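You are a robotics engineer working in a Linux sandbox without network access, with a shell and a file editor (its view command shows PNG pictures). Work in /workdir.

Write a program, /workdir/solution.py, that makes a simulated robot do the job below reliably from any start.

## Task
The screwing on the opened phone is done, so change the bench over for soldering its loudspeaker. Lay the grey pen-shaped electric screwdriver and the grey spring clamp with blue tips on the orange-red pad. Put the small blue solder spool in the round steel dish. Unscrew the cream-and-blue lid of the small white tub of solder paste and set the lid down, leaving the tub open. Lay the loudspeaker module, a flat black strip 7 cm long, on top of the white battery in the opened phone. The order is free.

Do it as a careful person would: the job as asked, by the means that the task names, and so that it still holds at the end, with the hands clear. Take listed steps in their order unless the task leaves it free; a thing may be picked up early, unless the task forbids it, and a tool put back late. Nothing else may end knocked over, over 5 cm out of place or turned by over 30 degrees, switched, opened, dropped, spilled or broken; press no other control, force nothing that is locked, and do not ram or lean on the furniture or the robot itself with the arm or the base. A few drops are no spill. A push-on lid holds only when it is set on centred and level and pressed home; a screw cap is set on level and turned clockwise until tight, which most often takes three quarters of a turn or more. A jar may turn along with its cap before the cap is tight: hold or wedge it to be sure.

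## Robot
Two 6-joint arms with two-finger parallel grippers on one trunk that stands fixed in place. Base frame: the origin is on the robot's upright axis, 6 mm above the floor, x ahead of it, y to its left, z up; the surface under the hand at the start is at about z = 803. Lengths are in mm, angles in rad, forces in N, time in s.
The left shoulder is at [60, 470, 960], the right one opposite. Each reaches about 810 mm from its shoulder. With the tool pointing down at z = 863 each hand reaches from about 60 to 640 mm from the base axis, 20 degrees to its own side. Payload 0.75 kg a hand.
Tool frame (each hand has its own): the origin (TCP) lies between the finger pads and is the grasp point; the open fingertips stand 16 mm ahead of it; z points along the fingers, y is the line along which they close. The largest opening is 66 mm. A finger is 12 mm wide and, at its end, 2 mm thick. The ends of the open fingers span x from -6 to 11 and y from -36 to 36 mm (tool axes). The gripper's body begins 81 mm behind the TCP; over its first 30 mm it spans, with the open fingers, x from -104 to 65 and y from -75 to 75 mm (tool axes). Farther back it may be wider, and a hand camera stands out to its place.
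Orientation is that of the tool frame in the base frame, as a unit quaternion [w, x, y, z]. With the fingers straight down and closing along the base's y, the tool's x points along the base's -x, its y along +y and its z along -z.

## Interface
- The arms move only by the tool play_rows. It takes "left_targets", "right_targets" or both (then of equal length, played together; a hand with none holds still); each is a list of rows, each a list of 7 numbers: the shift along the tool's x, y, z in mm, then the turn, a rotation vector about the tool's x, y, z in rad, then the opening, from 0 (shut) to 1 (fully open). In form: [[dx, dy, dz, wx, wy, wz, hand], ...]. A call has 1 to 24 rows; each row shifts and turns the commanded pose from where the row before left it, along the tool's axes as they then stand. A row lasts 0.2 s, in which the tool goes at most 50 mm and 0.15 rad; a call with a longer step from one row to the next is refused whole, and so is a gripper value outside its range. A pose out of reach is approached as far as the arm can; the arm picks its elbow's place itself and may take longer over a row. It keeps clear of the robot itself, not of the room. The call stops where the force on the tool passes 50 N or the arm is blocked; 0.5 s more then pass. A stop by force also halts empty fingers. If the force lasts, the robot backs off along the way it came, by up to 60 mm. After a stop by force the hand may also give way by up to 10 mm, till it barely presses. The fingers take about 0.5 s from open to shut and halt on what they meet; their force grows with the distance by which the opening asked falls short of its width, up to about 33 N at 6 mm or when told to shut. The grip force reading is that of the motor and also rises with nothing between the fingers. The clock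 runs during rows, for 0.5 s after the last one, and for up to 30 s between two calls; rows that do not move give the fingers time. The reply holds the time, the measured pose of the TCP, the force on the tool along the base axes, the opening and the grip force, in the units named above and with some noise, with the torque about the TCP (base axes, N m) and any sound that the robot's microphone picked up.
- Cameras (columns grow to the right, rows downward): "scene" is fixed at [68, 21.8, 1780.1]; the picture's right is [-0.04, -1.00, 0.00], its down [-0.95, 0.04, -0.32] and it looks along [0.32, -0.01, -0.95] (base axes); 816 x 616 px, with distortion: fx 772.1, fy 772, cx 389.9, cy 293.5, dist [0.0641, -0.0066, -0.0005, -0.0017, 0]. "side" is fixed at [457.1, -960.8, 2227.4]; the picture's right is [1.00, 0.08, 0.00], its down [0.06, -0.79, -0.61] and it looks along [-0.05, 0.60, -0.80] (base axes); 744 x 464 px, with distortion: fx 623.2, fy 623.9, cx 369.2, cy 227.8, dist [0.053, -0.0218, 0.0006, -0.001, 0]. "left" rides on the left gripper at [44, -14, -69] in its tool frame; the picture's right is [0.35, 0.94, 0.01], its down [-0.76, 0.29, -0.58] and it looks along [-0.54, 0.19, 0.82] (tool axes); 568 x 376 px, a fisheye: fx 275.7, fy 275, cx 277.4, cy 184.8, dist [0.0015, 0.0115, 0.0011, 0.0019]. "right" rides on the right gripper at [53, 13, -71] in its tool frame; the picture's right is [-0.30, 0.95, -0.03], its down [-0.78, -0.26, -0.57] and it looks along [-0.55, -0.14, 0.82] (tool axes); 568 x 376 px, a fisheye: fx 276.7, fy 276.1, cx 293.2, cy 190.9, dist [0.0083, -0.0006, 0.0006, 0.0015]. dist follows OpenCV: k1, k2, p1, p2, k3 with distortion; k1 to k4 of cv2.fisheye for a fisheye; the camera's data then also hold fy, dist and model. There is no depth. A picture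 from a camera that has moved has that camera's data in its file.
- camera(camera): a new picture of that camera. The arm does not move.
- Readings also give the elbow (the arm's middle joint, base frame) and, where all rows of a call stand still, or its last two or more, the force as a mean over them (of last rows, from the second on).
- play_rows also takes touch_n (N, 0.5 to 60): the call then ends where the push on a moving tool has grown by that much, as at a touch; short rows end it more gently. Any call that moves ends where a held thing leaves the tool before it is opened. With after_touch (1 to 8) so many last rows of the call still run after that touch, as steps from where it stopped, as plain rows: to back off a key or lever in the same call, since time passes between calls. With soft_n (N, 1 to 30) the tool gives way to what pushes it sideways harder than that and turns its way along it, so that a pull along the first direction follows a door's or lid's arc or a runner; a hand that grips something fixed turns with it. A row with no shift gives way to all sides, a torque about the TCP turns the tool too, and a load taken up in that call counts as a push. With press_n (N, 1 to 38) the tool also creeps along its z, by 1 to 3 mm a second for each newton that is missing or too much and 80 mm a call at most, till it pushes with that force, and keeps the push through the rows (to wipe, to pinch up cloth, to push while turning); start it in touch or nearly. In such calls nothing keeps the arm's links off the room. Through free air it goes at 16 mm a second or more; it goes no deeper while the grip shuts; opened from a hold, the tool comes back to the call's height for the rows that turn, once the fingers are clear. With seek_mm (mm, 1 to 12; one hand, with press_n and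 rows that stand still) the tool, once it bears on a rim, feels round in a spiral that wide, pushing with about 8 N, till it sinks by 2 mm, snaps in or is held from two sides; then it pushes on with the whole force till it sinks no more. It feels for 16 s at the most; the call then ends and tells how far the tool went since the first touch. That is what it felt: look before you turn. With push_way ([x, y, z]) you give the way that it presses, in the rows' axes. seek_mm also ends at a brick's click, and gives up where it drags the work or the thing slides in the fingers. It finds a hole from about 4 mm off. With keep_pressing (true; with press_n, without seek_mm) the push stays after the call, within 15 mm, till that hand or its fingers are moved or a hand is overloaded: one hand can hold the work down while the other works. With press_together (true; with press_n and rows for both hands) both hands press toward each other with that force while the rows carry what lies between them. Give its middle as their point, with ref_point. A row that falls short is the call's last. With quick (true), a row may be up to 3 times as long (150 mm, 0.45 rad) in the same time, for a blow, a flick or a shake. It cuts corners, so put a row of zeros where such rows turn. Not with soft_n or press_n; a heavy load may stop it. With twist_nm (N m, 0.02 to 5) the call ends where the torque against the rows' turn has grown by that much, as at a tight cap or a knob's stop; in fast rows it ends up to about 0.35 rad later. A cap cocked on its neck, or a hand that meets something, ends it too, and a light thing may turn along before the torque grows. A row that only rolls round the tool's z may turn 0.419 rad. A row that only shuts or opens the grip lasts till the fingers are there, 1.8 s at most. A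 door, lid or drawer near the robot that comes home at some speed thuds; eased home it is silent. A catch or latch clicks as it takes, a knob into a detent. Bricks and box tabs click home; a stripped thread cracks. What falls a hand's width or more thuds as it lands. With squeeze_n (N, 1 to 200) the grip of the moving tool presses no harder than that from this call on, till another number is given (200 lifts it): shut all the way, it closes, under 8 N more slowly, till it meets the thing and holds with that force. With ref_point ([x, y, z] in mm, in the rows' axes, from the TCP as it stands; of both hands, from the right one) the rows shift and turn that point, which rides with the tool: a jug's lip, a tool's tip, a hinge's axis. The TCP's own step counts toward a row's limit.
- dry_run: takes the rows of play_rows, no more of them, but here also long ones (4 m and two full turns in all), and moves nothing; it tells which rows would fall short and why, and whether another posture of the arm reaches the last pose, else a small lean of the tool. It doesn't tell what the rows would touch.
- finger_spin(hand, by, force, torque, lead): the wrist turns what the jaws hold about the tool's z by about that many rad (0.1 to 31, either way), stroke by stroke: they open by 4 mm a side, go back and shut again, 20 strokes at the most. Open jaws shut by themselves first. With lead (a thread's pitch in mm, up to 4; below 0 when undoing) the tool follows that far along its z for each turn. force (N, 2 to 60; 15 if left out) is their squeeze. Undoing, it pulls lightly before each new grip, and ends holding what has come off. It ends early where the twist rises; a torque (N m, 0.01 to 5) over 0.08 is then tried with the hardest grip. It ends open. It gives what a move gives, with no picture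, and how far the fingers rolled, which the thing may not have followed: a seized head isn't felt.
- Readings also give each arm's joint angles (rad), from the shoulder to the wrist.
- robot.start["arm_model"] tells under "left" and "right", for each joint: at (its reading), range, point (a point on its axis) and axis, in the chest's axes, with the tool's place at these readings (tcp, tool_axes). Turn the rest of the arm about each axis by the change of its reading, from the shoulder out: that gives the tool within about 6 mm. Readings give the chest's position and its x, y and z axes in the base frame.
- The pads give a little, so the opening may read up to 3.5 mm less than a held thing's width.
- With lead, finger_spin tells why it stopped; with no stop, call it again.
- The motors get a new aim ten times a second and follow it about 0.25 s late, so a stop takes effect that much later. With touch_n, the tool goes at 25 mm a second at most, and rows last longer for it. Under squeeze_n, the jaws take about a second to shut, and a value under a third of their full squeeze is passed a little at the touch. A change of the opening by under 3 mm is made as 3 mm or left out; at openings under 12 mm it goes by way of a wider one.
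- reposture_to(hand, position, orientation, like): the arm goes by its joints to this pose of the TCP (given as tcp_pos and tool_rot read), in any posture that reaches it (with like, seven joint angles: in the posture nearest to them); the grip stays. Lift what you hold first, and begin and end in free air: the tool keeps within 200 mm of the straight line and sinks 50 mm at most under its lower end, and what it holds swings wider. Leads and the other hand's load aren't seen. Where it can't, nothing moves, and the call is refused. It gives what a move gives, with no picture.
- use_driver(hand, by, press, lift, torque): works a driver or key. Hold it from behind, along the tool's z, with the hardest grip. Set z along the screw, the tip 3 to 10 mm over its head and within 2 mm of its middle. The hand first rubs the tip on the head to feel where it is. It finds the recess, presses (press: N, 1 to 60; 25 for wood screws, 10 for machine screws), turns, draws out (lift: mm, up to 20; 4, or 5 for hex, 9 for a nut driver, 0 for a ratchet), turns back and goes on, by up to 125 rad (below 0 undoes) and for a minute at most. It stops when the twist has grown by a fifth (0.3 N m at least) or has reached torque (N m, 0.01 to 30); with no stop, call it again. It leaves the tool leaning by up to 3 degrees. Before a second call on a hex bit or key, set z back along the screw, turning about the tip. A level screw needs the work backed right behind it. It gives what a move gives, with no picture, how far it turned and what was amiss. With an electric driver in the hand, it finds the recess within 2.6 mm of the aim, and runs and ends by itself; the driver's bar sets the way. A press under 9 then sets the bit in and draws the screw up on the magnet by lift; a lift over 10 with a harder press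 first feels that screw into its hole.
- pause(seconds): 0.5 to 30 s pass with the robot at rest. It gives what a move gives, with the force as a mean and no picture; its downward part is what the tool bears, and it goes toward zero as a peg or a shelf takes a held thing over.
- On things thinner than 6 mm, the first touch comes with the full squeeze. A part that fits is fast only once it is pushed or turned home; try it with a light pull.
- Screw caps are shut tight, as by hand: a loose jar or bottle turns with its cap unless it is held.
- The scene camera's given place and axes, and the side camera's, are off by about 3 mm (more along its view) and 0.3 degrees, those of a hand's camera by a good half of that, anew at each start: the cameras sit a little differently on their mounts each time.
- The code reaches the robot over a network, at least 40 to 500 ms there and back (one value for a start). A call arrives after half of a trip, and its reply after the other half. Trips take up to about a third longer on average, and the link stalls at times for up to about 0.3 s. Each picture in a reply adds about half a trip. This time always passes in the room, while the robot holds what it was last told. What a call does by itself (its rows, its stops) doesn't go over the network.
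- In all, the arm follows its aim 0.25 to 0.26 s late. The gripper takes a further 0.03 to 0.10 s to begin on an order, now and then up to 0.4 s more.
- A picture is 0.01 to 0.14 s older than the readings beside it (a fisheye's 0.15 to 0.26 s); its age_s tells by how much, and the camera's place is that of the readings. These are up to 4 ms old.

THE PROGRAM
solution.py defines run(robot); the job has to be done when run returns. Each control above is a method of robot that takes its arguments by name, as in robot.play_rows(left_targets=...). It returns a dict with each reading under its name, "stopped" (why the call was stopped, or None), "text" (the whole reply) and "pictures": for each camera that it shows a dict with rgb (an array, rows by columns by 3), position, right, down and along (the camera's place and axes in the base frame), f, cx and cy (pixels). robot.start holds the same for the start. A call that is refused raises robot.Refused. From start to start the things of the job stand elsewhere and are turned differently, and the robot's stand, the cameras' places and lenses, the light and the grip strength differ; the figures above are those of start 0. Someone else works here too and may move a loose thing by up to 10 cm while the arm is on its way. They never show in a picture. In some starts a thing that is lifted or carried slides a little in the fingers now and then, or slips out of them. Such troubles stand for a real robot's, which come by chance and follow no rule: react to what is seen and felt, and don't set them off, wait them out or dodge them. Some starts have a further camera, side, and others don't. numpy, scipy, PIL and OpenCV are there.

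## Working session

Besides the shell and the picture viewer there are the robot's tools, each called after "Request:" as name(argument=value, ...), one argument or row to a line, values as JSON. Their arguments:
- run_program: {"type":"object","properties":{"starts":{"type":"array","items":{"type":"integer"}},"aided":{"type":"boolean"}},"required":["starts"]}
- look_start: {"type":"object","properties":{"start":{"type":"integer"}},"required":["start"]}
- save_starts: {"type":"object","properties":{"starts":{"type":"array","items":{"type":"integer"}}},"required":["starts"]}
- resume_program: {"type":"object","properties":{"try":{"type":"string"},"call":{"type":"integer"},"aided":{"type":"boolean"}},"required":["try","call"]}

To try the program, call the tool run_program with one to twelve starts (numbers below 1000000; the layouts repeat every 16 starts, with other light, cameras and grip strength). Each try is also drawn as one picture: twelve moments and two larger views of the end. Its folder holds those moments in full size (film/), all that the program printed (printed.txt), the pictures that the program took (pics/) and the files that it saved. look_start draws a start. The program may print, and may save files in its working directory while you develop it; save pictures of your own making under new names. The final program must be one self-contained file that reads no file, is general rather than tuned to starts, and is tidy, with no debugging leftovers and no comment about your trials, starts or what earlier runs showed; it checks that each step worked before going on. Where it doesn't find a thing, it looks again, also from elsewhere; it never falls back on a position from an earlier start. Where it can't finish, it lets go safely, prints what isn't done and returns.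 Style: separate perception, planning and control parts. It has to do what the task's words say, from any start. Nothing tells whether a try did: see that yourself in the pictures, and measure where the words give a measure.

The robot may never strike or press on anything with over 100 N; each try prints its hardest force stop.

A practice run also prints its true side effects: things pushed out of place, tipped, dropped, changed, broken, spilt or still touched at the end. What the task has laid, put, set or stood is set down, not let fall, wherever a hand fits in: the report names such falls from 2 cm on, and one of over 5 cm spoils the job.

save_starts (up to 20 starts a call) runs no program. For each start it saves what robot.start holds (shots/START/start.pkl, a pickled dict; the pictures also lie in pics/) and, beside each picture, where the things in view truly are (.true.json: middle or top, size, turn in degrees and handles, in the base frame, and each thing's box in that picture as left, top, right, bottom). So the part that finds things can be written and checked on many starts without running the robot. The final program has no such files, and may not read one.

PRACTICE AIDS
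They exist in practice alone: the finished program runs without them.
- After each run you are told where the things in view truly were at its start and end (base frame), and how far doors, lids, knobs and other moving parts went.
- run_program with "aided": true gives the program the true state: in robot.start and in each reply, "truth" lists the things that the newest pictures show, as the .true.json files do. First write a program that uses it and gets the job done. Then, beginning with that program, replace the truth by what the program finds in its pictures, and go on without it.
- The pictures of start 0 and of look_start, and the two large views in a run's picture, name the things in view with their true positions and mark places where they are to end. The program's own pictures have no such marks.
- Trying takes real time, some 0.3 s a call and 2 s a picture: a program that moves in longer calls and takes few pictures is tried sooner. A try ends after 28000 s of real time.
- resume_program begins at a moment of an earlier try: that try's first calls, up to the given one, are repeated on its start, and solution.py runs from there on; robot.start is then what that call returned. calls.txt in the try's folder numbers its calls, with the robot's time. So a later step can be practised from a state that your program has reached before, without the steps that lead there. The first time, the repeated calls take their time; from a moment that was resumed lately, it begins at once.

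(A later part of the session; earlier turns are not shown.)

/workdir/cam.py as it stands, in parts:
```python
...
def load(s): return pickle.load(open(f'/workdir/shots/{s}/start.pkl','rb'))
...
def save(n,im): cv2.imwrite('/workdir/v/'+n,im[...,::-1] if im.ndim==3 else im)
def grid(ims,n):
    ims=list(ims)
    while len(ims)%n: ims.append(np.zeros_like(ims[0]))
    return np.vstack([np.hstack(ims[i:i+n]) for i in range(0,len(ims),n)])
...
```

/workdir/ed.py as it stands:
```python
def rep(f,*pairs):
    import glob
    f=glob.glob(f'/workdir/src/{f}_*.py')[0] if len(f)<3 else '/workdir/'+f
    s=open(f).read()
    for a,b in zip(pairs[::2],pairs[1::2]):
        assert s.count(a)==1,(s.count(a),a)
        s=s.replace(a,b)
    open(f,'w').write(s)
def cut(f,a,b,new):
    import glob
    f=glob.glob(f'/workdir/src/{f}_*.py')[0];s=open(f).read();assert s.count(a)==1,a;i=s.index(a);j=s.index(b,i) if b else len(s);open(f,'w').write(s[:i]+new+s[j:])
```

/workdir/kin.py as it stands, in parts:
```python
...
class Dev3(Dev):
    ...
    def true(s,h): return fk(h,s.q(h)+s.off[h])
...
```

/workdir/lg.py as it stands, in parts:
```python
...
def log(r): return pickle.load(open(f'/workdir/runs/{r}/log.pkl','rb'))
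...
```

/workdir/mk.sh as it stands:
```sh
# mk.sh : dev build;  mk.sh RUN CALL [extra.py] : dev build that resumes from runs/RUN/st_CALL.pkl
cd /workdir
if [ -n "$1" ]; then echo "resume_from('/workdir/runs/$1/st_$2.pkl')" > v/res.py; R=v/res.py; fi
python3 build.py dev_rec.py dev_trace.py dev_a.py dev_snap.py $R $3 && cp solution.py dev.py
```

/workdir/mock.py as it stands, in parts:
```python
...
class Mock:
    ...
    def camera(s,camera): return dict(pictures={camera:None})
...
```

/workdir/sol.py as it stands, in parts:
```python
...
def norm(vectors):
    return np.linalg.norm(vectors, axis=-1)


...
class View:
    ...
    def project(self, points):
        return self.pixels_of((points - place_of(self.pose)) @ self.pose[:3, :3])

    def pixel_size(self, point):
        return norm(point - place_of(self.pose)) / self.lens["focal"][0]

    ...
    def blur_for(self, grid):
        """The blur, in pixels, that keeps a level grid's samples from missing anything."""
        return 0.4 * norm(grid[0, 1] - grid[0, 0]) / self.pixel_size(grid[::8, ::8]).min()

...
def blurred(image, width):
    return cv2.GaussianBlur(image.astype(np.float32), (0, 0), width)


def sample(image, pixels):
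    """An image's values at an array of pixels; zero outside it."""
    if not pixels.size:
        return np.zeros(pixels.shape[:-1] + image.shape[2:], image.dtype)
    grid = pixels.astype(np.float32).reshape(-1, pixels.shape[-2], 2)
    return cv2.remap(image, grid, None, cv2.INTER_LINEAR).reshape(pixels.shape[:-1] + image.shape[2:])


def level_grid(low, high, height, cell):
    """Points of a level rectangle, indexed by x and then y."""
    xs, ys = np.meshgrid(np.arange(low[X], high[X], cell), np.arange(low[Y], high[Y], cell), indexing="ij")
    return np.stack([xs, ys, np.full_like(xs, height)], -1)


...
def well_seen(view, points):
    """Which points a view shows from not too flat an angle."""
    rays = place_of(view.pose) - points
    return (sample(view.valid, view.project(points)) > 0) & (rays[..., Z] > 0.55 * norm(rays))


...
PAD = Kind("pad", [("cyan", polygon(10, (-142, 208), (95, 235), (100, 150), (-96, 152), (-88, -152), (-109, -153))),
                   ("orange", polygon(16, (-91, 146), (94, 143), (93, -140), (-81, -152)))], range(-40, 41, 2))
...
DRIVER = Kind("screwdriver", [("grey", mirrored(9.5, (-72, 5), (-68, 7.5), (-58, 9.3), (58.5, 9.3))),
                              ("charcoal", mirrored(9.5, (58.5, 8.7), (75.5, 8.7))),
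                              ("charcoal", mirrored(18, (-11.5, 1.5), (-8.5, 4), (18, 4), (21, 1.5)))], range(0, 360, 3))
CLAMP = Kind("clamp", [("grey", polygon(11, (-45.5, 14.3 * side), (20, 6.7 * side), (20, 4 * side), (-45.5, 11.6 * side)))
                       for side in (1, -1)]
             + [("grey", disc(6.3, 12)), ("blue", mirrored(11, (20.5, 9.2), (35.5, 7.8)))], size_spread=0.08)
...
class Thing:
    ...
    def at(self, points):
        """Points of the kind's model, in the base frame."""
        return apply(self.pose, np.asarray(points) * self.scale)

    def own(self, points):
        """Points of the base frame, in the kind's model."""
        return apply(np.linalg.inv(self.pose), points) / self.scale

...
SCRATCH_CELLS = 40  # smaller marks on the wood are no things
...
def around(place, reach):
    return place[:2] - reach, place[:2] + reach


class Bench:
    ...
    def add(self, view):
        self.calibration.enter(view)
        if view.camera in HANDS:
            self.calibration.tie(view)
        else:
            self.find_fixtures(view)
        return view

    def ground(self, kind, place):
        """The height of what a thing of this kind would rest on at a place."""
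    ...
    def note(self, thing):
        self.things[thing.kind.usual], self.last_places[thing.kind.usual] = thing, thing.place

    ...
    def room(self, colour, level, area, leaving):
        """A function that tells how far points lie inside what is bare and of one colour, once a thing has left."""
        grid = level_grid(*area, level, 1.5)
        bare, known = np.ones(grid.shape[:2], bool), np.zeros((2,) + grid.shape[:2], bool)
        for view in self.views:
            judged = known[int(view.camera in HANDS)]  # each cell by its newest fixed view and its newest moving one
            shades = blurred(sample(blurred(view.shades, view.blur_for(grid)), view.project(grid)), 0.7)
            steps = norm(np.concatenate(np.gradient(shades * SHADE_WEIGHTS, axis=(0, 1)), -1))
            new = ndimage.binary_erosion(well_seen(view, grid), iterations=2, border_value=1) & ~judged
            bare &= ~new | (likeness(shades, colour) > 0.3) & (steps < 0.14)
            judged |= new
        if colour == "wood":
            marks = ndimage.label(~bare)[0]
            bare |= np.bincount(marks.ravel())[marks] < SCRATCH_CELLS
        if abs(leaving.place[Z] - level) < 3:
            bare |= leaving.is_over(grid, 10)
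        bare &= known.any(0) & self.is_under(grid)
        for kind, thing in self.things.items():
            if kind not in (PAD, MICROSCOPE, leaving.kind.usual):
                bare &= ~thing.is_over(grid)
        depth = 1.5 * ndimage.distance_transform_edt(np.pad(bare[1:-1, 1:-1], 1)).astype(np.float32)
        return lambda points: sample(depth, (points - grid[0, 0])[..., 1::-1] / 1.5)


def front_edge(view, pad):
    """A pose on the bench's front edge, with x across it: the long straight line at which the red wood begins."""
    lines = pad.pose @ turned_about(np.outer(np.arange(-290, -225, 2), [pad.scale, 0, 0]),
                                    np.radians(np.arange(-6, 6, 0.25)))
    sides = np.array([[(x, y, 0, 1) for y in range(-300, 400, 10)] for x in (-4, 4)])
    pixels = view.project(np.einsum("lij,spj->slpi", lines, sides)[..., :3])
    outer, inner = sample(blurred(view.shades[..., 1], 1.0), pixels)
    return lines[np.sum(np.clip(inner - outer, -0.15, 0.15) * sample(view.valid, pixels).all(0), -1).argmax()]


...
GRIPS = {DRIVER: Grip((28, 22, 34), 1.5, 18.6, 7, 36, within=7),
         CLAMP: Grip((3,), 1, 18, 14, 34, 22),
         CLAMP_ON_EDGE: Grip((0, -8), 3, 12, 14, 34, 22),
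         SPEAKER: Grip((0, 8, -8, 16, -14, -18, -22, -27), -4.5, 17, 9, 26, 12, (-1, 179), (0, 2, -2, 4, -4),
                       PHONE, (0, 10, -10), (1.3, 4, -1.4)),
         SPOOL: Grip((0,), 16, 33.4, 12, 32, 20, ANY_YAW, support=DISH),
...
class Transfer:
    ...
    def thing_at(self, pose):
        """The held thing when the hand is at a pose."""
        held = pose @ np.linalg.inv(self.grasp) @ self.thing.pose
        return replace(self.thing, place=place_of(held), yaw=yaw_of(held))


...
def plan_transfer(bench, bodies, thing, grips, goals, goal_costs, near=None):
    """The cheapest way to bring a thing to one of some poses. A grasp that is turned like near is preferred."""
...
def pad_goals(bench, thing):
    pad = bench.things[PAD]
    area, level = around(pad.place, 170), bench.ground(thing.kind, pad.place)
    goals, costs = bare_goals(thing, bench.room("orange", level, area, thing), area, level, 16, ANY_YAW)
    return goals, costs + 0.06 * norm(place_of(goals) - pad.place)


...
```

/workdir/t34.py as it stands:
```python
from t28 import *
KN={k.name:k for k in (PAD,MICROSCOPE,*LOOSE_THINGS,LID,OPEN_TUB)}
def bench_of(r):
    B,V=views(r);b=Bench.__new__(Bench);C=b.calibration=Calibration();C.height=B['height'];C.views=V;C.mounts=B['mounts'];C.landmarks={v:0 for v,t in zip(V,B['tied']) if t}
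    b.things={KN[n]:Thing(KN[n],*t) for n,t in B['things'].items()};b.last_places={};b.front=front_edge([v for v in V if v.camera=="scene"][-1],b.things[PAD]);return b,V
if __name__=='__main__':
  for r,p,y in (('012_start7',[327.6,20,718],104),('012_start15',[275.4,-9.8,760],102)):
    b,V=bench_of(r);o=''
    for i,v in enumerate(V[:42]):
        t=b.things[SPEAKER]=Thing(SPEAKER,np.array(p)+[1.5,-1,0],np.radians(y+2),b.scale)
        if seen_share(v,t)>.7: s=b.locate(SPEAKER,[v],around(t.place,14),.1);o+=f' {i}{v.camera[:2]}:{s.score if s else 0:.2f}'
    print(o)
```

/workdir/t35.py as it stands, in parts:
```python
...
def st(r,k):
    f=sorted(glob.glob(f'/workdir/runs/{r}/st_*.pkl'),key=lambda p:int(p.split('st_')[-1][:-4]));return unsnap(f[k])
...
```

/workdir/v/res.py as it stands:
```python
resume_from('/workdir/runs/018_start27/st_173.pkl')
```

View /workdir/runs/021_start30/film.png

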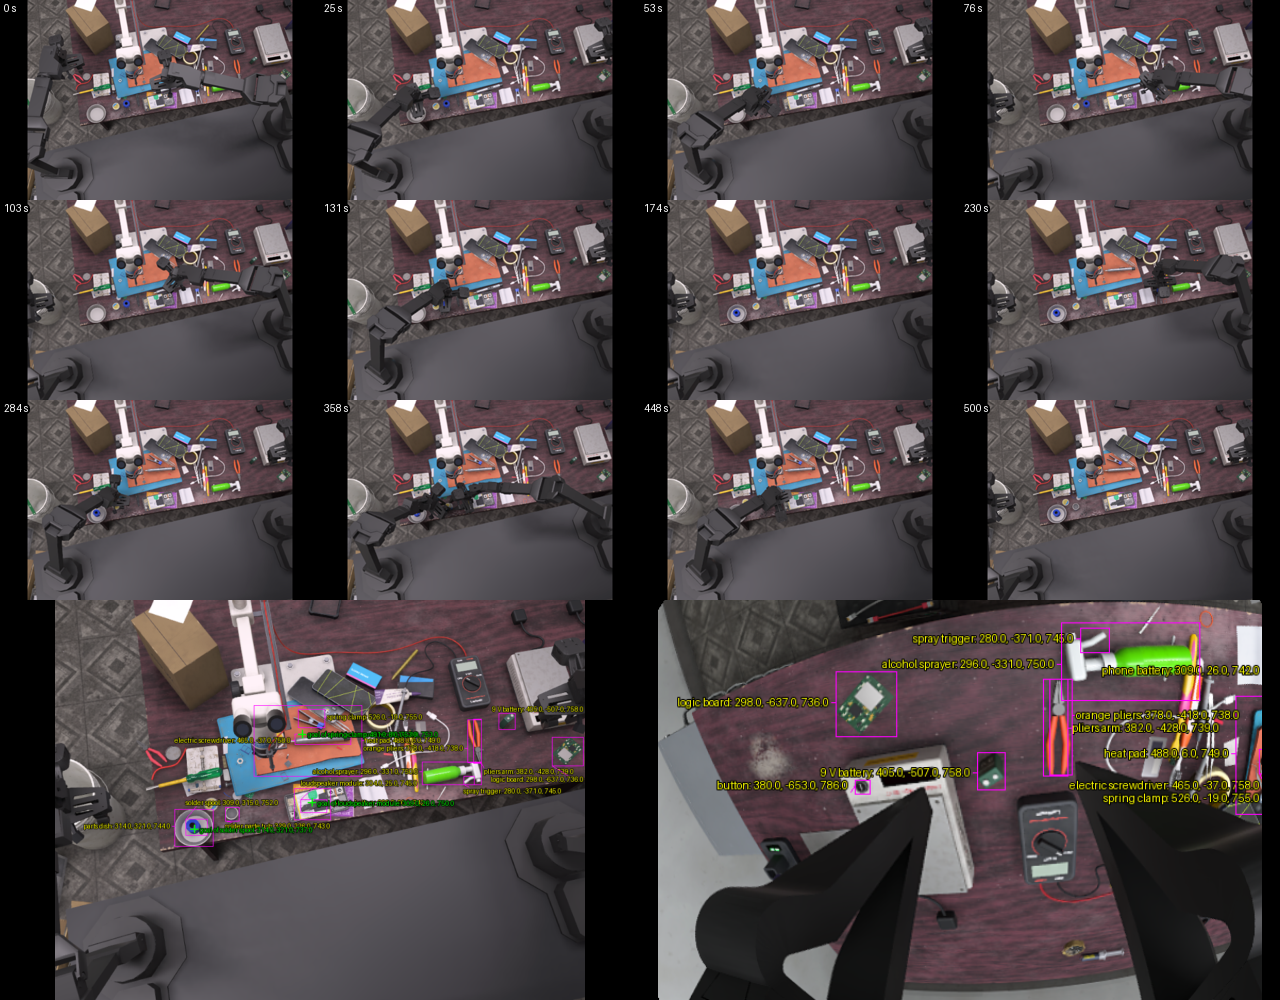

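```bash
cd /workdir && export OMP_NUM_THREADS=1 OPENBLAS_NUM_THREADS=1 && cat cam.py | head -60; cat lg.py; python3 - <<'E'
import json,glob,collections
c=collections.Counter()
for f in sorted(glob.glob('shots/*/pics/*.true.json')):
    T=json.load(open(f));T=T['things'] if isinstance(T,dict) else T
    for t in T:
        c[t['name']]+=1
        if 'screw' in t['name'] and 'driver' not in t['name']: print(f,t)
print(sorted(c))
E
```

```text
import numpy as np, cv2, pickle, json
class Cam:
    def __init__(s,p):
        s.rgb=p.get('rgb'); s.pos=np.array(p['position'],float)
        R=np.array([p['right'],p['down'],p['along']],float)
        u,_,vt=np.linalg.svd(R); s.R=u@vt
        s.fx=p['f'];s.fy=p.get('fy',p['f']);s.cx=p['cx'];s.cy=p['cy'];s.d=np.array(p.get('dist',[0]*5),float);s.fish=p.get('model')=='fisheye'
    def project(s,P):
        Q=(np.asarray(P,float)-s.pos)@s.R.T
        x,y,z=Q[...,0],Q[...,1],Q[...,2]
        d=s.d
        if s.fish:
            r=np.hypot(x,y)+1e-9; t=np.arctan2(r,z); t2=t*t
            k=t*(1+t2*(d[0]+t2*(d[1]+t2*(d[2]+t2*d[3]))))/r
            a,b=x*k,y*k
        else:
            x=x/z;y=y/z;r2=x*x+y*y;k=1+r2*(d[0]+r2*(d[1]+r2*d[4]))
            a=x*k+2*d[2]*x*y+d[3]*(r2+2*x*x); b=y*k+d[2]*(r2+2*y*y)+2*d[3]*x*y
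        return np.stack([s.fx*a+s.cx,s.fy*b+s.cy],-1)
    def ortho(s,z,x0,x1,y0,y1,res=1.0):
        xs=np.arange(x1,x0,-res);ys=np.arange(y1,y0,-res)
        X,Y=np.meshgrid(xs,ys,indexing='ij')
        uv=s.project(np.stack([X,Y,np.full_like(X,z,dtype=float)],-1)).astype(np.float32)
        return cv2.remap(s.rgb,uv[...,0],uv[...,1],cv2.INTER_CUBIC)
def load(s): return pickle.load(open(f'/workdir/shots/{s}/start.pkl','rb'))
def truth(s):
    T={}
    import glob
    for k in [s]+[j for j in range(s%16,200,16) if j!=s]:
      for f in glob.glob(f'/workdir/shots/{k}/pics/*.true.json'):
        for t in json.load(open(f))['things']: T.setdefault(t['name'],t)
    return T
def save(n,im): cv2.imwrite('/workdir/v/'+n,im[...,::-1] if im.ndim==3 else im)
def grid(ims,n):
    ims=list(ims)
    while len(ims)%n: ims.append(np.zeros_like(ims[0]))
    return np.vstack([np.hstack(ims[i:i+n]) for i in range(0,len(ims),n)])
def bench(s):
    T=truth(s)
    sc=(T['red test probe']['centre'][2]-T['solder paste tub']['foot_top_z'][0])/224.
    a=np.array(T['heat pad']['centre'][:2]);b=np.array(T['red test probe']['centre'][:2])
    yaw=np.radians(T['heat pad']['yaw']+90)
    R=np.array([[np.cos(yaw),-np.sin(yaw),0],[np.sin(yaw),np.cos(yaw),0],[0,0,1]])
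    return np.array([a[0],a[1],T['solder paste tub']['foot_top_z'][0]]),R,sc
from scipy.spatial.transform import Rotation as Rot
def q2R(q): return Rot.from_quat([q[1],q[2],q[3],q[0]]).as_matrix()
import pickle,sys,numpy as np,cam,cv2
def log(r): return pickle.load(open(f'/workdir/runs/{r}/log.pkl','rb'))
def moves(L):
    last={}
    for i,(n,k,r) in enumerate(L):
        T=r.get('truth') or [];T=T['things'] if isinstance(T,dict) else T
        names=[t['name'] for t in T]
        for t in T:
            if names.count(t['name'])>1 or t['name'] in('phone screw','sim tray'): continue
            p=np.r_[t.get('centre',t.get('top')),t.get('yaw',0)]
            if t['name'] in last and np.abs(p-last[t['name']]).max()>1.5: print(i,n,t['name'],last[t['name']],'->',p)
            if t['name'] not in last or np.abs(p-last[t['name']]).max()>1.5: last[t['name']]=p
def pics(L,idx,n=2,name='p.jpg'):
    ims=[]
    for i in idx:
        im=np.ascontiguousarray(list(L[i][2]['pictures'].values())[0]['rgb']);im=cv2.resize(im,(568,376));cv2.putText(im,str(i),(5,20),0,.7,(255,255,0),2);ims.append(im)
    cam.save(name,cam.grid(ims,n))
if __name__=='__main__':
    L=log(sys.argv[1])
    if len(sys.argv)>2: pics(L,[int(a) for a in sys.argv[2:]],3 if len(sys.argv)>6 else 2)
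    else: moves(L)
shots/0/pics/000_left.true.json {'name': 'phone screw', 'centre': [326.0, -103.0, 811.0], 'size': [3.0, 3.0, 4.0], 'yaw': -84.0, 'tilt': 0, 'foot_top_z': [809.0, 813.0], 'box': [18, -50, 23, -45]}
shots/0/pics/000_left.true.json {'name': 'phone screw', 'centre': [322.0, -63.0, 811.0], 'size': [3.0, 3.0, 4.0], 'yaw': -84.0, 'tilt': 0, 'foot_top_z': [809.0, 813.0], 'box': [43, -56, 48, -51]}
shots/0/pics/000_right.true.json {'name': 'phone screw', 'centre': [326.0, -103.0, 811.0], 'size': [3.0, 3.0, 4.0], 'yaw': -84.0, 'tilt': 0, 'foot_top_z': [809.0, 813.0]}
shots/0/pics/000_right.true.json {'name': 'phone screw', 'centre': [322.0, -63.0, 811.0], 'size': [3.0, 3.0, 4.0], 'yaw': -84.0, 'tilt': 0, 'foot_top_z': [809.0, 813.0]}
shots/0/pics/000_scene.true.json {'name': 'phone screw', 'centre': [326.0, -103.0, 811.0], 'size': [3.0, 3.0, 4.0], 'yaw': -84.0, 'tilt': 0, 'foot_top_z': [809.0, 813.0]}
shots/0/pics/000_scene.true.json {'name': 'phone screw', 'centre': [322.0, -63.0, 811.0], 'size': [3.0, 3.0, 4.0], 'yaw': -84.0, 'tilt': 0, 'foot_top_z': [809.0, 813.0]}
shots/0/pics/000_side.true.json {'name': 'phone screw', 'centre': [326.0, -103.0, 811.0], 'size': [3.0, 3.0, 4.0], 'yaw': -84.0, 'tilt': 0, 'foot_top_z': [809.0, 813.0]}
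shots/0/pics/000_side.true.json {'name': 'phone screw', 'centre': [322.0, -63.0, 811.0], 'size': [3.0, 3.0, 4.0], 'yaw': -84.0, 'tilt': 0, 'foot_top_z': [809.0, 813.0]}
shots/12/pics/000_left.true.json {'name': 'phone screw', 'centre': [293.0, -135.0, 823.0], 'size': [3.0, 3.0, 4.0], 'yaw': -91.0, 'tilt': 0, 'foot_top_z': [821.0, 825.0], 'box': [21, -67, 26, -61]}
shots/12/pics/000_right.true.json {'name': 'phone screw', 'centre': [293.0, -135.0, 823.0], 'size': [3.0, 3.0, 4.0], 'yaw': -91.0, 'tilt': 0, 'foot_top_z': [821.0, 825.0]}
shots/12/pics/000_scene.true.json {'name': 'phone screw', 'centre': [293.0, -135.0, 823.0], 'size': [3.0, 3.0, 4.0], 'yaw': -91.0, 'tilt': 0, 'foot_top_z': [821.0, 825.0]}
shots/12/pics/000_side.true.json {'name': 'phone screw', 'centre': [293.0, -135.0, 823.0], 'size': [3.0, 3.0, 4.0], 'yaw': -91.0, 'tilt': 0, 'foot_top_z': [821.0, 825.0]}
['board holder', 'clamp arm', 'electric screwdriver', 'flat screwdriver', 'focus knob', 'heat pad', 'heat-shrink sleeve', 'hex bolt', 'lint-free wipe', 'loosen button', 'loudspeaker module', 'microscope head', 'opened phone', 'padded envelope', 'parts dish', 'phone battery', 'phone screw', 'plastic block', 'plastic washer', 'pliers arm', 'red jumper lead', 'red pliers', 'red test probe', 'screwdriver bit', 'small USB connector', 'solder paste tub', 'solder spool', 'spring clamp', 'sprung jaw', 'tighten button', 'tin lid', 'tub lid', 'tweezers leg', 'wire offcut']
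```

```bash
cd /workdir && export OMP_NUM_THREADS=1 OPENBLAS_NUM_THREADS=1 && cat t28.py && python3 - <<'E'
import lg,numpy as np
names=set()
for r in ['017_start20','017_start21','017_start22','018_start16','018_start18','018_start26']:
    L=lg.log(r);seen=set()
    for i,(n,k,x) in enumerate(L):
        T=x.get('truth') or [];T=T['things'] if isinstance(T,dict) else T
        for t in T:
            names.add(t['name'])
            if 'loose screw' in t['name']: seen.add(tuple(t.get('centre',t.get('top'))))
    print(r,seen)
print(sorted(names))
E
cat > t42.py <<'E'
from t34 import *
import sys
b,V=bench_of(sys.argv[1]);S=[v for v in V if v.camera=='scene'];p=b.things[PAD]
g=p.at(level_grid((-270,-380),(140,420),0,.65)[::-1,::-1]);g[...,2]=b.height+4
ims=[cv2.remap(v.rgb,v.project(g).astype(np.float32),None,cv2.INTER_CUBIC) for v in (S[0],S[-1])]
cam.save('p.jpg',np.vstack(ims))
E
python3 t42.py 021_start30
```

```text
from sol import *
import pickle,cam,sys,re
from lg import log
np.set_printoptions(suppress=True,linewidth=200,precision=1)
def views(r):
    B=pickle.load(open(f'runs/{r}/bench.pkl','rb'));return B,[View(**v) for v in B['views']]
if __name__=='__main__':
  ims=[]
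  for r in ('011_start1','011_start7'):
    B,V=views(r);v=[v for v,t in zip(V,B['tied']) if v.camera=='right' and not t][0]
    ims.append(cv2.resize(v.rgb[60:330,150:450],None,fx=2.5,fy=2.5,interpolation=cv2.INTER_CUBIC))
  cam.save('p.jpg',cam.grid(ims,2))
017_start20 set()
017_start21 set()
017_start22 set()
018_start16 set()
018_start18 set()
018_start26 set()
['9 V battery', 'alcohol sprayer', 'back cover', 'bent tweezers', 'blank card', 'board holder', 'clamp arm', 'cotton bud', 'desoldering wick', 'electric screwdriver', 'fine tweezers', 'flat screwdriver', 'flex connector', 'focus knob', 'glue cap', 'glue tube', 'grey test probe', 'heat pad', 'heat-shrink sleeve', 'hex bolt', 'lint-free wipe', 'long driver bit', 'loosen button', 'loudspeaker module', 'masking tape', 'microscope head', 'needle probe', 'opened phone', 'orange pliers', 'padded envelope', 'parts dish', 'phone battery', 'phone screw', 'plastic block', 'plastic washer', 'pliers arm', 'red flex', 'red test lead', 'red test probe', 'screwdriver bit', 'shield can', 'silicone mat', 'sim tray', 'small USB connector', 'small circuit board', 'solder paste tub', 'solder spool', 'spray trigger', 'spring clamp', 'sprung jaw', 'steel ring', 'stock tag', 'straight tweezers', 'thin rubber ring', 'tighten button', 'tub lid', 'tweezers leg', 'white cable', 'white toothbrush', 'wire offcut', 'yellow toothbrush']
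```

View /workdir/v/p.jpg

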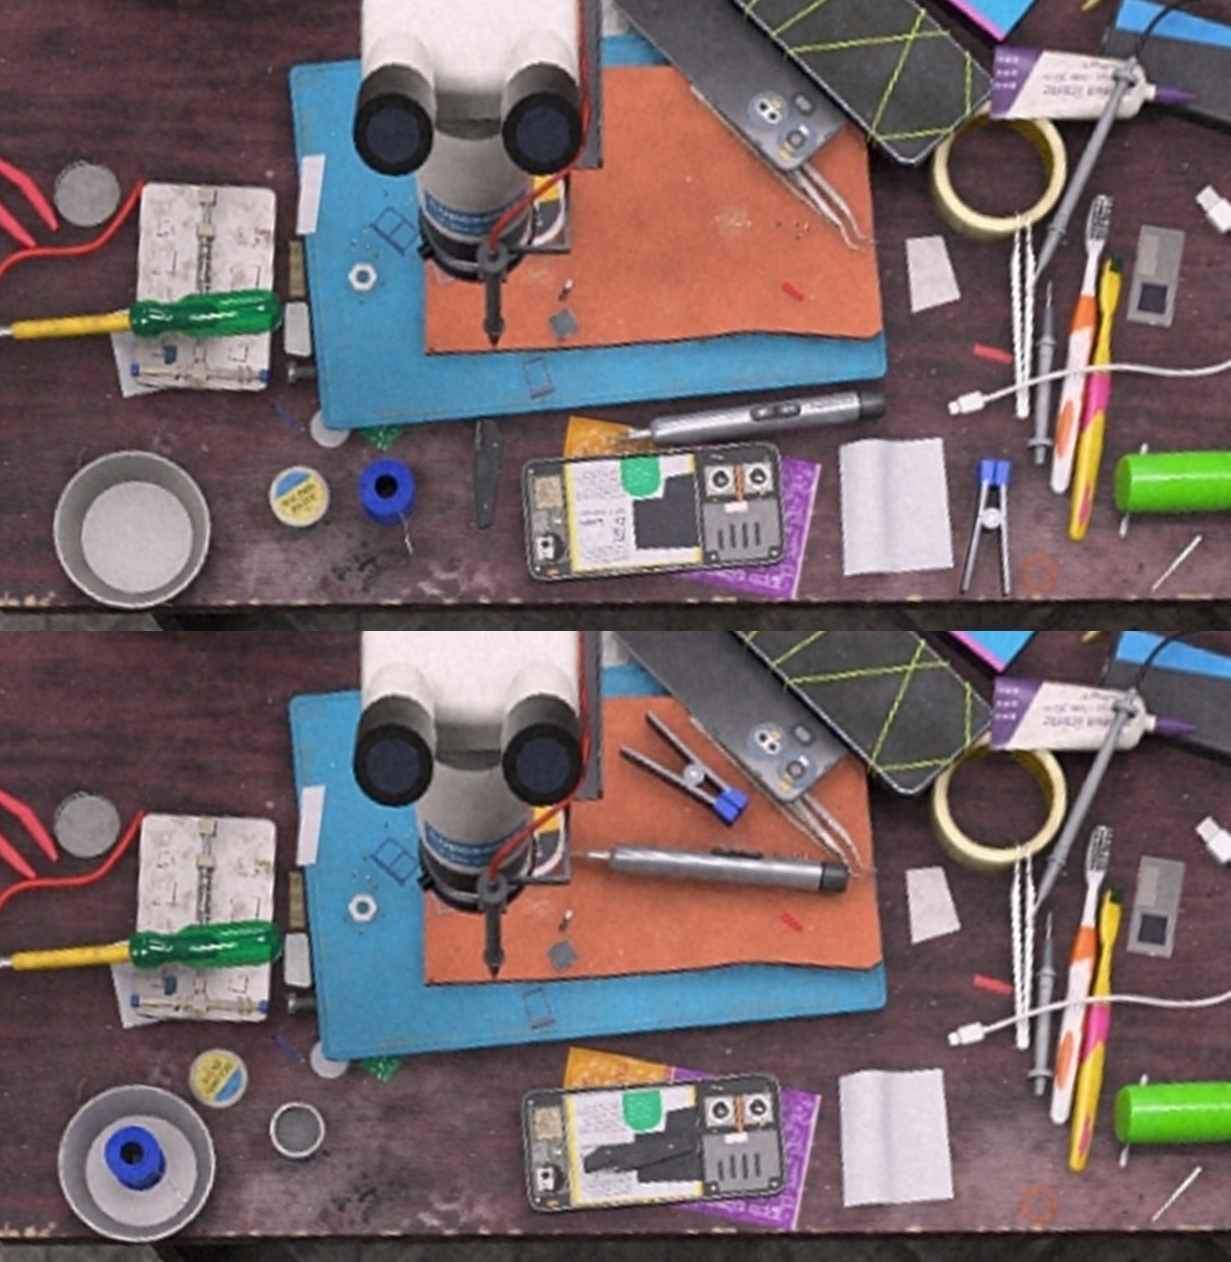

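```bash
cd /workdir && export OMP_NUM_THREADS=1 OPENBLAS_NUM_THREADS=1 && cat > t43.py <<'E'
from t34 import *
ims=[]
for r in ('021_start30','021_start28','021_start33'):
    b,V=bench_of(r);p=b.things[PAD]
    g=p.at(level_grid((-95,-155),(100,100),16,.5)[::-1,::-1]);c=p.at([[-8,-97,16]])
    C=sorted([v for v in V[:14] if well_seen(v,c).all()],key=lambda v:v.pixel_size(c[0]))
    print([(V.index(v),v.camera[0],round(v.pixel_size(c[0]),2)) for v in C])
    for v in (C[0],C[1],V[13]):
        ims.append(cv2.remap(v.rgb,v.project(g).astype(np.float32),None,cv2.INTER_CUBIC))
cam.save('p.jpg',cam.grid(ims,3))
E
python3 t43.py
```

```text
[(10, 'r', np.float64(0.58)), (8, 'r', np.float64(1.13)), (2, 'r', np.float64(1.37)), (0, 's', np.float64(1.69)), (13, 's', np.float64(1.69))]
[(10, 'r', np.float64(0.59)), (9, 'r', np.float64(0.93)), (8, 'r', np.float64(1.21)), (2, 'r', np.float64(1.35)), (0, 's', np.float64(1.71)), (13, 's', np.float64(1.71))]
[(10, 'r', np.float64(0.64)), (12, 'r', np.float64(0.81)), (9, 'r', np.float64(0.93)), (2, 'r', np.float64(1.23)), (8, 'r', np.float64(1.24)), (0, 's', np.float64(1.53)), (13, 's', np.float64(1.53)), (1, 'l', np.float64(1.53))]
```

View /workdir/v/p.jpg

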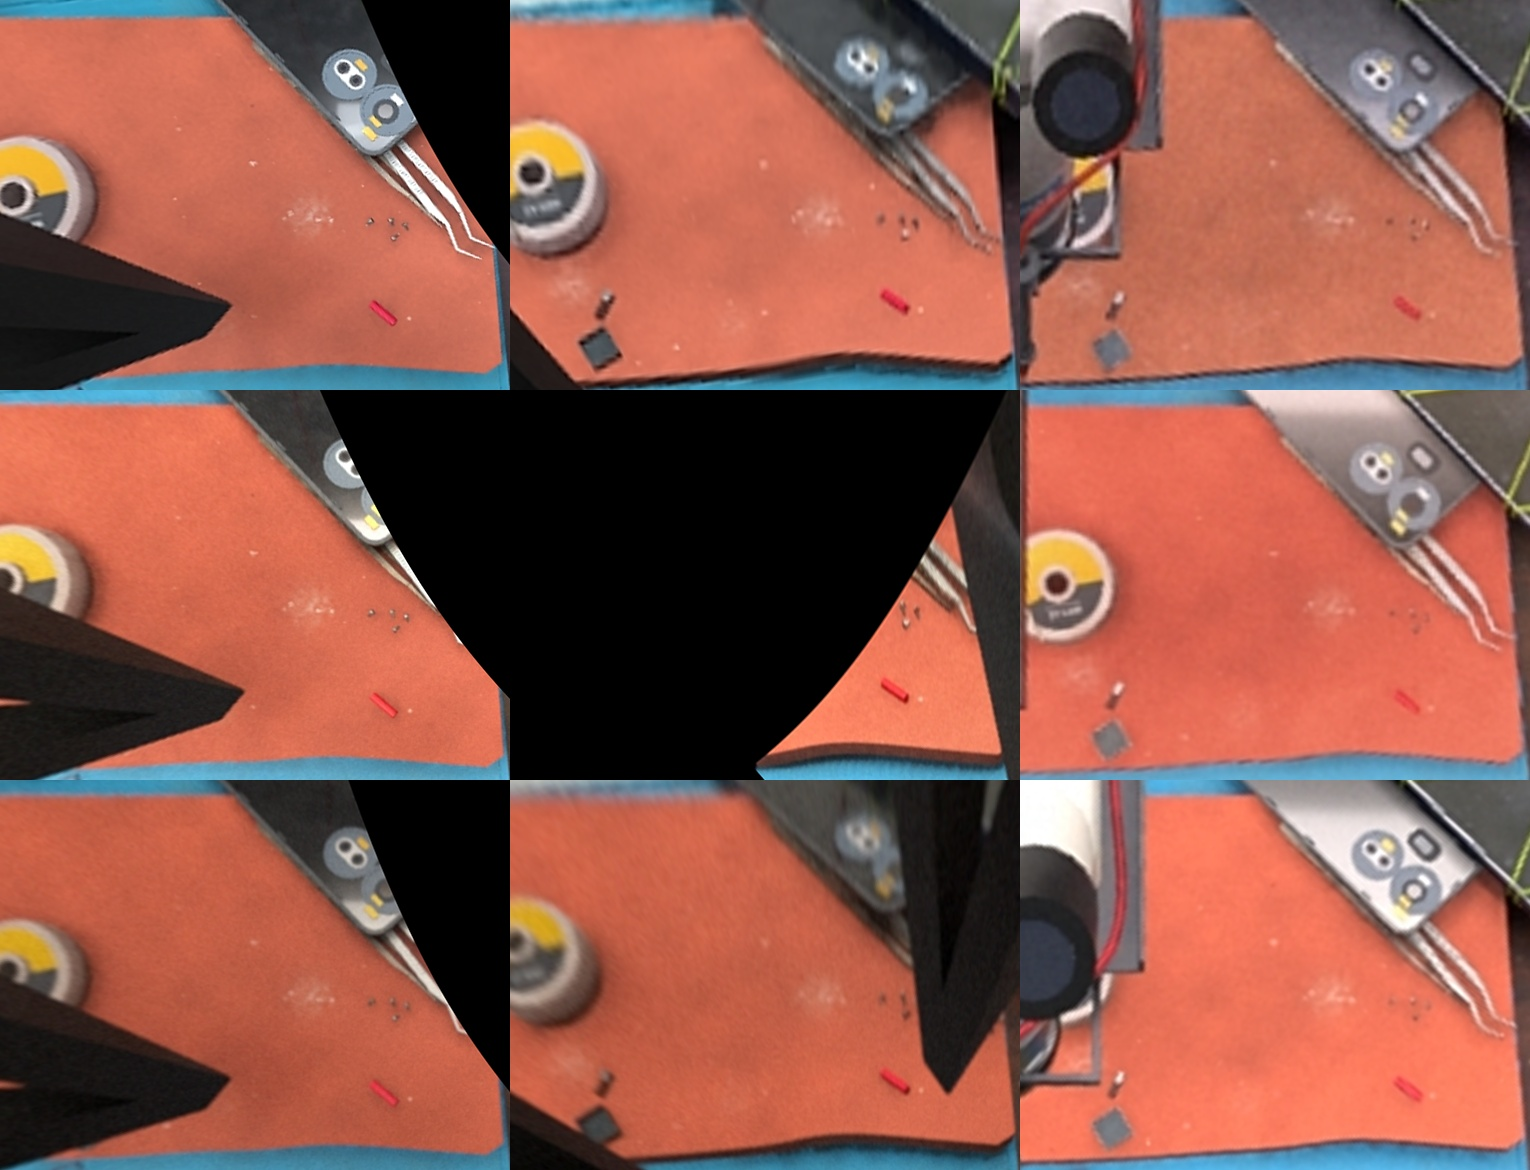

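```bash
cd /workdir && export OMP_NUM_THREADS=1 OPENBLAS_NUM_THREADS=1 && cat > t44.py <<'E'
from t34 import *
import glob
RUNS=[r[5:] for r in sorted(glob.glob('runs/01[78]_*')+glob.glob('runs/021_*'))]
SC=np.array([(-10,-85),(-11,-96),(-13,-103),(-18,-97),(-56,-92)])
if __name__=='__main__':
  for r in RUNS:
    b,V=bench_of(r);p=b.things[PAD]
    g=p.at(level_grid((-95,-155),(100,100),16,1.5/p.scale));own=p.own(g)[...,:2];o=r
    free=(own[...,0]>-60)&(own[...,0]<70)&(own[...,1]<25)&(own[...,1]>-70)&(own[...,0]-own[...,1]<65)
    for i,v in enumerate(V[:14]):
        px=v.project(g);R=np.log(sample(blurred(v.rgb[...,0],v.blur_for(g)),px)+8);d=cv2.medianBlur(R,5)-R
        ok=ndimage.binary_erosion(well_seen(v,g),iterations=2)&(v.pixel_size(g)<1.0)
        s=[d[ok&(norm(own-c)<4.5)].max(initial=0) for c in SC]
        if (ok&free).any(): o+=f' | {i}{v.camera[0]} '+' '.join(f'{100*x:.0f}' for x in s)*(max(s)>0)+f' bg{100*d[ok&free].max():.0f}'
    print(o)
E
python3 t44.py
```

```text
Traceback (most recent call last):
  File "/workdir/t44.py", line 14, in <module>
    if (ok&free).any(): o+=f' | {i}{v.camera[0]} '+' '.join(f'{100*x:.0f}' for x in s)*(max(s)>0)+f' bg{100*d[ok&free].max():.0f}'
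                                                   ~~~~~~~~~~~~~~~~~~~~~~~~~~~~~~~~~~~^^~~~~~~~~~
TypeError: can't multiply sequence by non-int of type 'numpy.bool'
```

```bash
cd /workdir && export OMP_NUM_THREADS=1 OPENBLAS_NUM_THREADS=1 && sed -i 's/\*(max(s)>0)/*int(max(s)>0)/' t44.py && python3 t44.py
```

```text
017_start20 | 2r 0 0 0 12 3 bg1 | 8r 0 0 0 0 4 bg0 | 9r 18 23 23 19 9 bg1 | 10r 26 21 18 15 6 bg3 | 12r 17 0 0 1 9 bg2
017_start21 | 10r 26 23 15 16 5 bg3 | 11r  bg1 | 12r 3 0 0 0 4 bg2
017_start22 | 8r 0 0 0 0 6 bg1 | 9r 0 3 8 18 14 bg1 | 10r 22 0 0 16 5 bg2 | 11r  bg1 | 12r 17 0 0 1 10 bg2
017_start24 | 9r 25 33 27 28 10 bg3 | 10r 25 19 26 19 5 bg2 | 12r 16 0 0 0 8 bg2
017_start25 | 9r 16 24 18 15 4 bg2 | 10r 20 16 23 17 4 bg2 | 12r 15 19 0 12 3 bg2
017_start27 | 9r 15 18 17 11 3 bg2 | 10r 12 8 12 11 2 bg2 | 11r  bg1 | 12r 11 16 0 14 2 bg2
018_start16 | 9r 15 19 16 14 10 bg2 | 10r 22 20 16 17 6 bg2 | 12r 13 14 2 17 9 bg2
018_start18 | 9r 15 16 15 14 5 bg1 | 10r 18 13 11 13 3 bg3 | 11r  bg0 | 12r 8 0 0 0 4 bg2
018_start19 | 2r 0 0 0 0 6 bg1 | 9r 16 16 16 15 7 bg1 | 10r 22 14 16 18 6 bg2 | 12r 12 0 0 0 7 bg2
018_start23 | 9r 16 19 16 17 15 bg2 | 10r 20 17 13 15 6 bg2 | 11r  bg1 | 12r 15 0 0 0 14 bg2
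018_start26 | 10r 18 5 0 15 4 bg3 | 12r 22 0 0 0 15 bg2
018_start27 | 9r 13 16 18 11 3 bg3 | 10r 15 11 15 15 2 bg3 | 11r  bg1 | 12r 16 9 0 12 2 bg2
021_start28 | 9r 0 22 24 16 10 bg1 | 10r 20 14 18 25 7 bg2 | 12r 13 0 0 0 7 bg1
021_start29 | 10r 29 25 22 19 6 bg3 | 11r  bg-0 | 12r 19 24 30 14 21 bg3
021_start30 | 9r 0 0 13 6 14 bg1 | 10r 23 28 24 18 6 bg2 | 11r  bg0 | 12r 14 0 0 0 16 bg2
021_start31 | 9r 19 16 26 14 6 bg2 | 10r 18 17 6 12 3 bg3 | 11r  bg1 | 12r 15 0 0 0 3 bg2
021_start32 | 9r 17 26 17 19 9 bg2 | 10r 21 23 16 23 3 bg2 | 12r 16 21 0 17 8 bg2
021_start33 | 10r 21 16 16 15 5 bg3 | 12r 15 0 0 1 7 bg2
```

```bash
cd /workdir && export OMP_NUM_THREADS=1 OPENBLAS_NUM_THREADS=1 && python3 - <<'E'
from ed import *
rep('dd','''            bare |= np.bincount(marks.ravel())[marks] < SCRATCH_CELLS
''','''            bare |= np.bincount(marks.ravel())[marks] < SCRATCH_CELLS
        else:
            bare &= ~specks(self.views, grid)
''','''def front_edge(view, pad):''','''def specks(views, grid):
    """Where tiny things such as screws lie on an even ground: darker spots in the nearest view of each cell."""
    found, finest = np.zeros(grid.shape[:2], bool), np.full(grid.shape[:2], np.inf)
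    for view in views:
        colours = np.log(sample(blurred(view.rgb, view.blur_for(grid)), view.project(grid)) + 8)
        darker = np.any(cv2.medianBlur(colours, 5) - colours > (0.06, 0.18, 0.25), -1)
        nearest = ndimage.binary_erosion(well_seen(view, grid), iterations=2) & (view.pixel_size(grid) < finest)
        found[nearest], finest[nearest] = darker[nearest], view.pixel_size(grid[nearest])
    return ndimage.binary_dilation(found, iterations=2)


def front_edge(view, pad):''')
E
sh mk.sh; cat t35.py; cat > t45.py <<'E'
from t35 import *
import glob,re
RUNS=[r[5:] for r in sorted(glob.glob('runs/01[78]_*')+glob.glob('runs/021_*'))]
def one(r):
    S=st(r,1);b=S.bench;p=b.things[PAD];o=r
    g=p.at(level_grid((-100,-160),(100,150),16,1.0)[::-1,::-1]);v=[v for v in b.views if v.camera=='scene'][0]
    im=sample(v.rgb,v.project(g)).copy();d=b.room('orange',b.ground(DRIVER,p.place),around(p.place,170),b.things[DRIVER])(g);im[d<1]//=3
    for k in (DRIVER,CLAMP):
        t=b.things[k];pl=plan_transfer(b,[a.body for a in S.arms.values()],t,GRIPS,*pad_goals(b,t));t=pl.thing_at(pl.release);b.note(t)
        for x,y,_ in p.own(t.at(t.kind.edges)): cv2.circle(im,(int(150-y),int(100-x)),0,(0,255,0))
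        o+=f' {pl.hand} {pl.cost:.0f} {p.own(t.place)[:2].round()} {np.degrees(t.yaw-p.yaw):.0f}'
    print(o,flush=True);return im
if __name__=='__main__':
    from multiprocessing import Pool
    with Pool(2) as P_: cam.save('p.jpg',cam.grid(P_.map(one,RUNS[2:]),4))
E
time python3 t45.py
```

```text
import os,sys;os.chdir('/workdir/v');sys.path.insert(0,'/workdir')
from dev import *
import dev,cam,glob
class _R: log=[0]
dev.REC=_R
def st(r,k):
    f=sorted(glob.glob(f'/workdir/runs/{r}/st_*.pkl'),key=lambda p:int(p.split('st_')[-1][:-4]));return unsnap(f[k])
if __name__=='__main__':
  ims=[]
  for r in sys.argv[1:]:
    S=st(r,3);B=S.bench;tub=B.things[TUB];bodies=[a.body for a in S.arms.values()]
    p=plan_transfer(B,bodies[:1],tub,GRIPS,*tub_goals(B,tub));H=plan_handover(B,bodies,tub);lp=plan_lid(B,bodies,p,H)
    area=around(tub.place,170);room=B.room('wood',B.height,area,replace(tub,kind=LID));g=level_grid(area[0],area[1]-[70,0],B.height,.8)[::-1,::-1]
    v=[v for v in B.views if v.camera=='scene'][0];im=sample(v.rgb,v.project(g)).copy();d=room(g)
    im[(d>0)&(d<1.5)]=(0,255,0);im[np.abs(norm((g-lp.thing.place)[...,:2])-19*tub.scale)<.7]=(255,255,0);ims.append(im[:337,:425])
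  cam.save('p.jpg',cam.grid(ims,3))Traceback (most recent call last):
  File "/workdir/t45.py", line 15, in <module>
    with Pool(2) as P_: cam.save('p.jpg',cam.grid(P_.map(one,RUNS[2:]),4))
                                         ~~~~~~~~^^^^^^^^^^^^^^^^^^^^^^^^
  File "/workdir/cam.py", line 37, in grid
    return np.vstack([np.hstack(ims[i:i+n]) for i in range(0,len(ims),n)])
           ~~~~~~~~~^^^^^^^^^^^^^^^^^^^^^^^^^^^^^^^^^^^^^^^^^^^^^^^^^^^^^^
    return _nx.concatenate(arrs, 0, dtype=dtype, casting=casting)
           ~~~~~~~~~~~~~~~^^^^^^^^^^^^^^^^^^^^^^^^^^^^^^^^^^^^^^^
ValueError: need at least one array to concatenate

real	0m0.481s
user	0m0.434s
sys	0m0.044s
```

View /workdir/v/p.jpg

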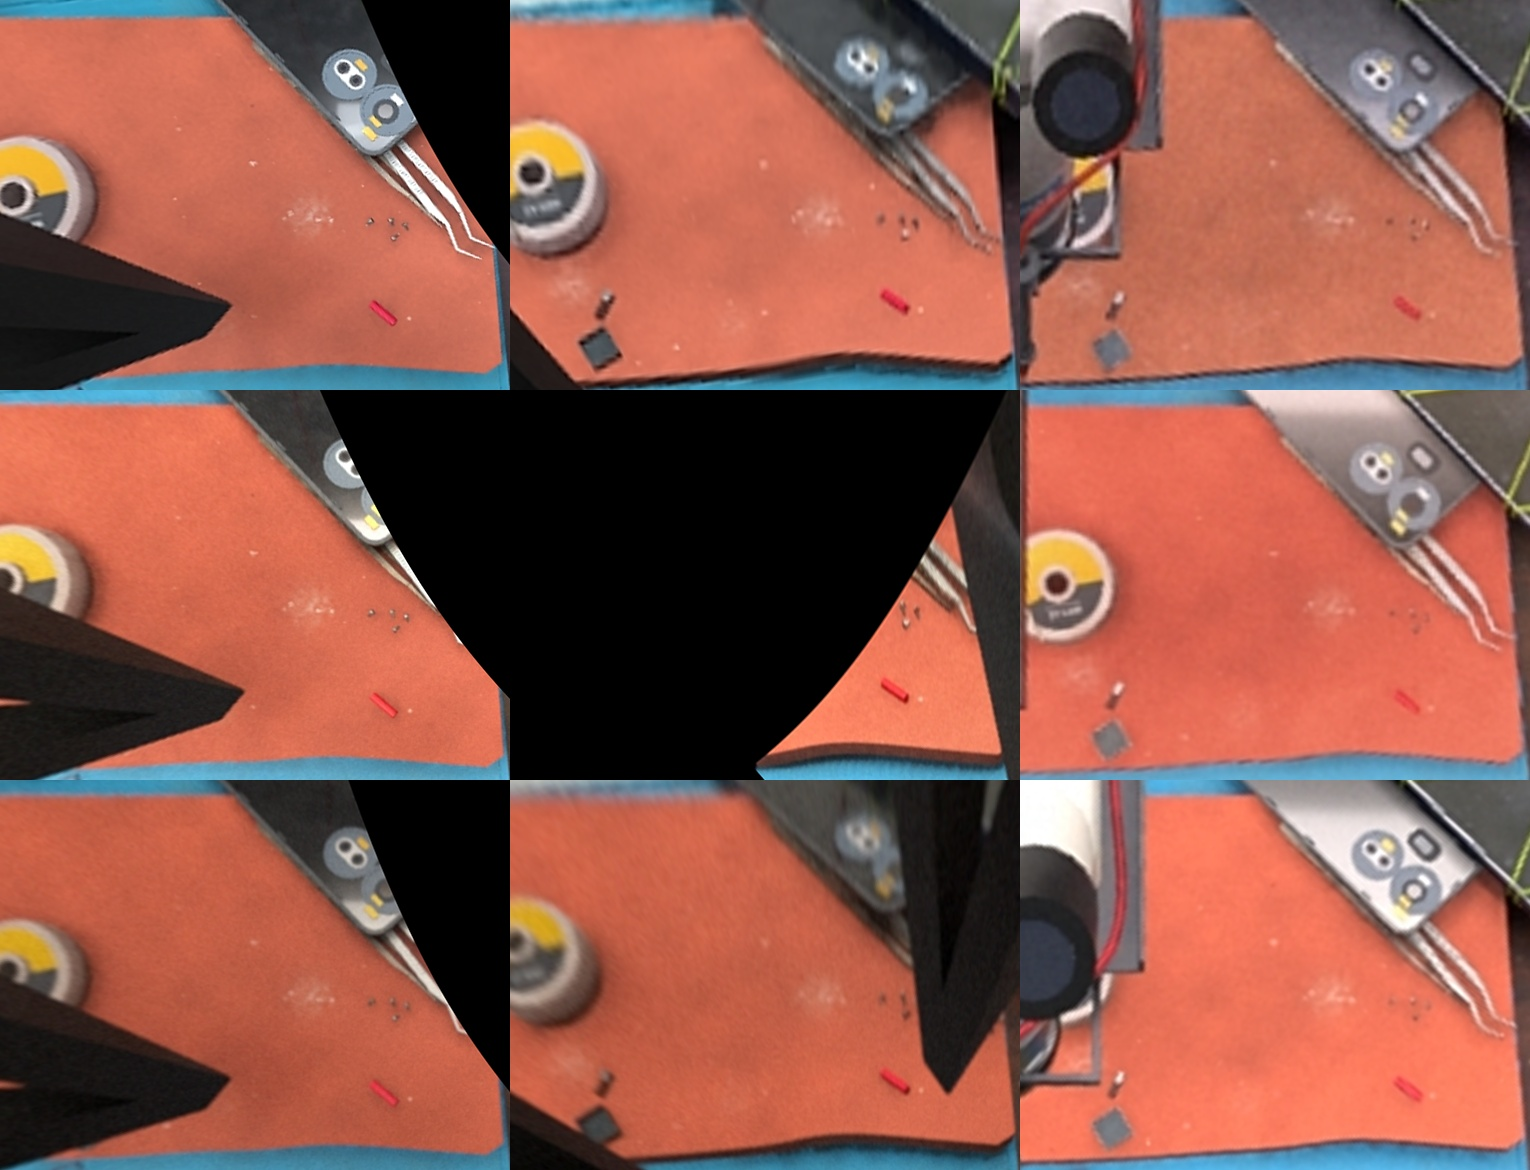

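```bash
cd /workdir && export OMP_NUM_THREADS=1 OPENBLAS_NUM_THREADS=1 && sed -i "s#^RUNS=.*#RUNS=[r.split('/')[-1] for r in sorted(glob.glob('/workdir/runs/01[78]_*')+glob.glob('/workdir/runs/021_*'))]#" t45.py && time python3 t45.py
```

```text
017_start22 right 2 [ 6. -8.] -133 right 25 [-45.  13.] -133
017_start25 right 14 [-2. -2.] -137 right 28 [ 19. -45.] -127
017_start24 right 4 [-2. -8.] -138 right 19 [ 30. -38.] 42
017_start27 right 7 [-2. -9.] -131 right 34 [ 31. -43.] 39
018_start16 right 12 [-8. -8.] -132 right 28 [ 26. -39.] -132
018_start18 right 8 [ -3. -15.] -143 right 26 [ 28. -49.] 37
018_start19 right 24 [-37. -27.] -89 right 12 [ 17. -37.] -139
018_start23 right 13 [-2. -2.] -135 right 28 [ 20. -45.] -125
018_start26 right 24 [ -3. -26.] -153 right 32 [-50.   6.] -123
021_start28 right 5 [-2. -2.] -135 right 13 [ 25. -42.] 45
018_start27 right 9 [ -3. -16.] -141 right 34 [-49.  12.] -131
021_start30 right 25 [-9. -3.] -127 right 23 [ 32. -33.] -127
021_start29 right 18 [ -4. -20.] -144 right 30 [-44.   7.] -134
021_start31 right 3 [-2. -9.] -131 right 20 [ 36. -35.] -131
021_start32 right 12 [-8. -8.] -133 right 34 [ 26. -46.] -133
021_start33 right 18 [ -1. -33.] -147 right 11 [-33.   9.] 63
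real	0m31.088s
user	0m54.232s
sys	0m0.595s
```

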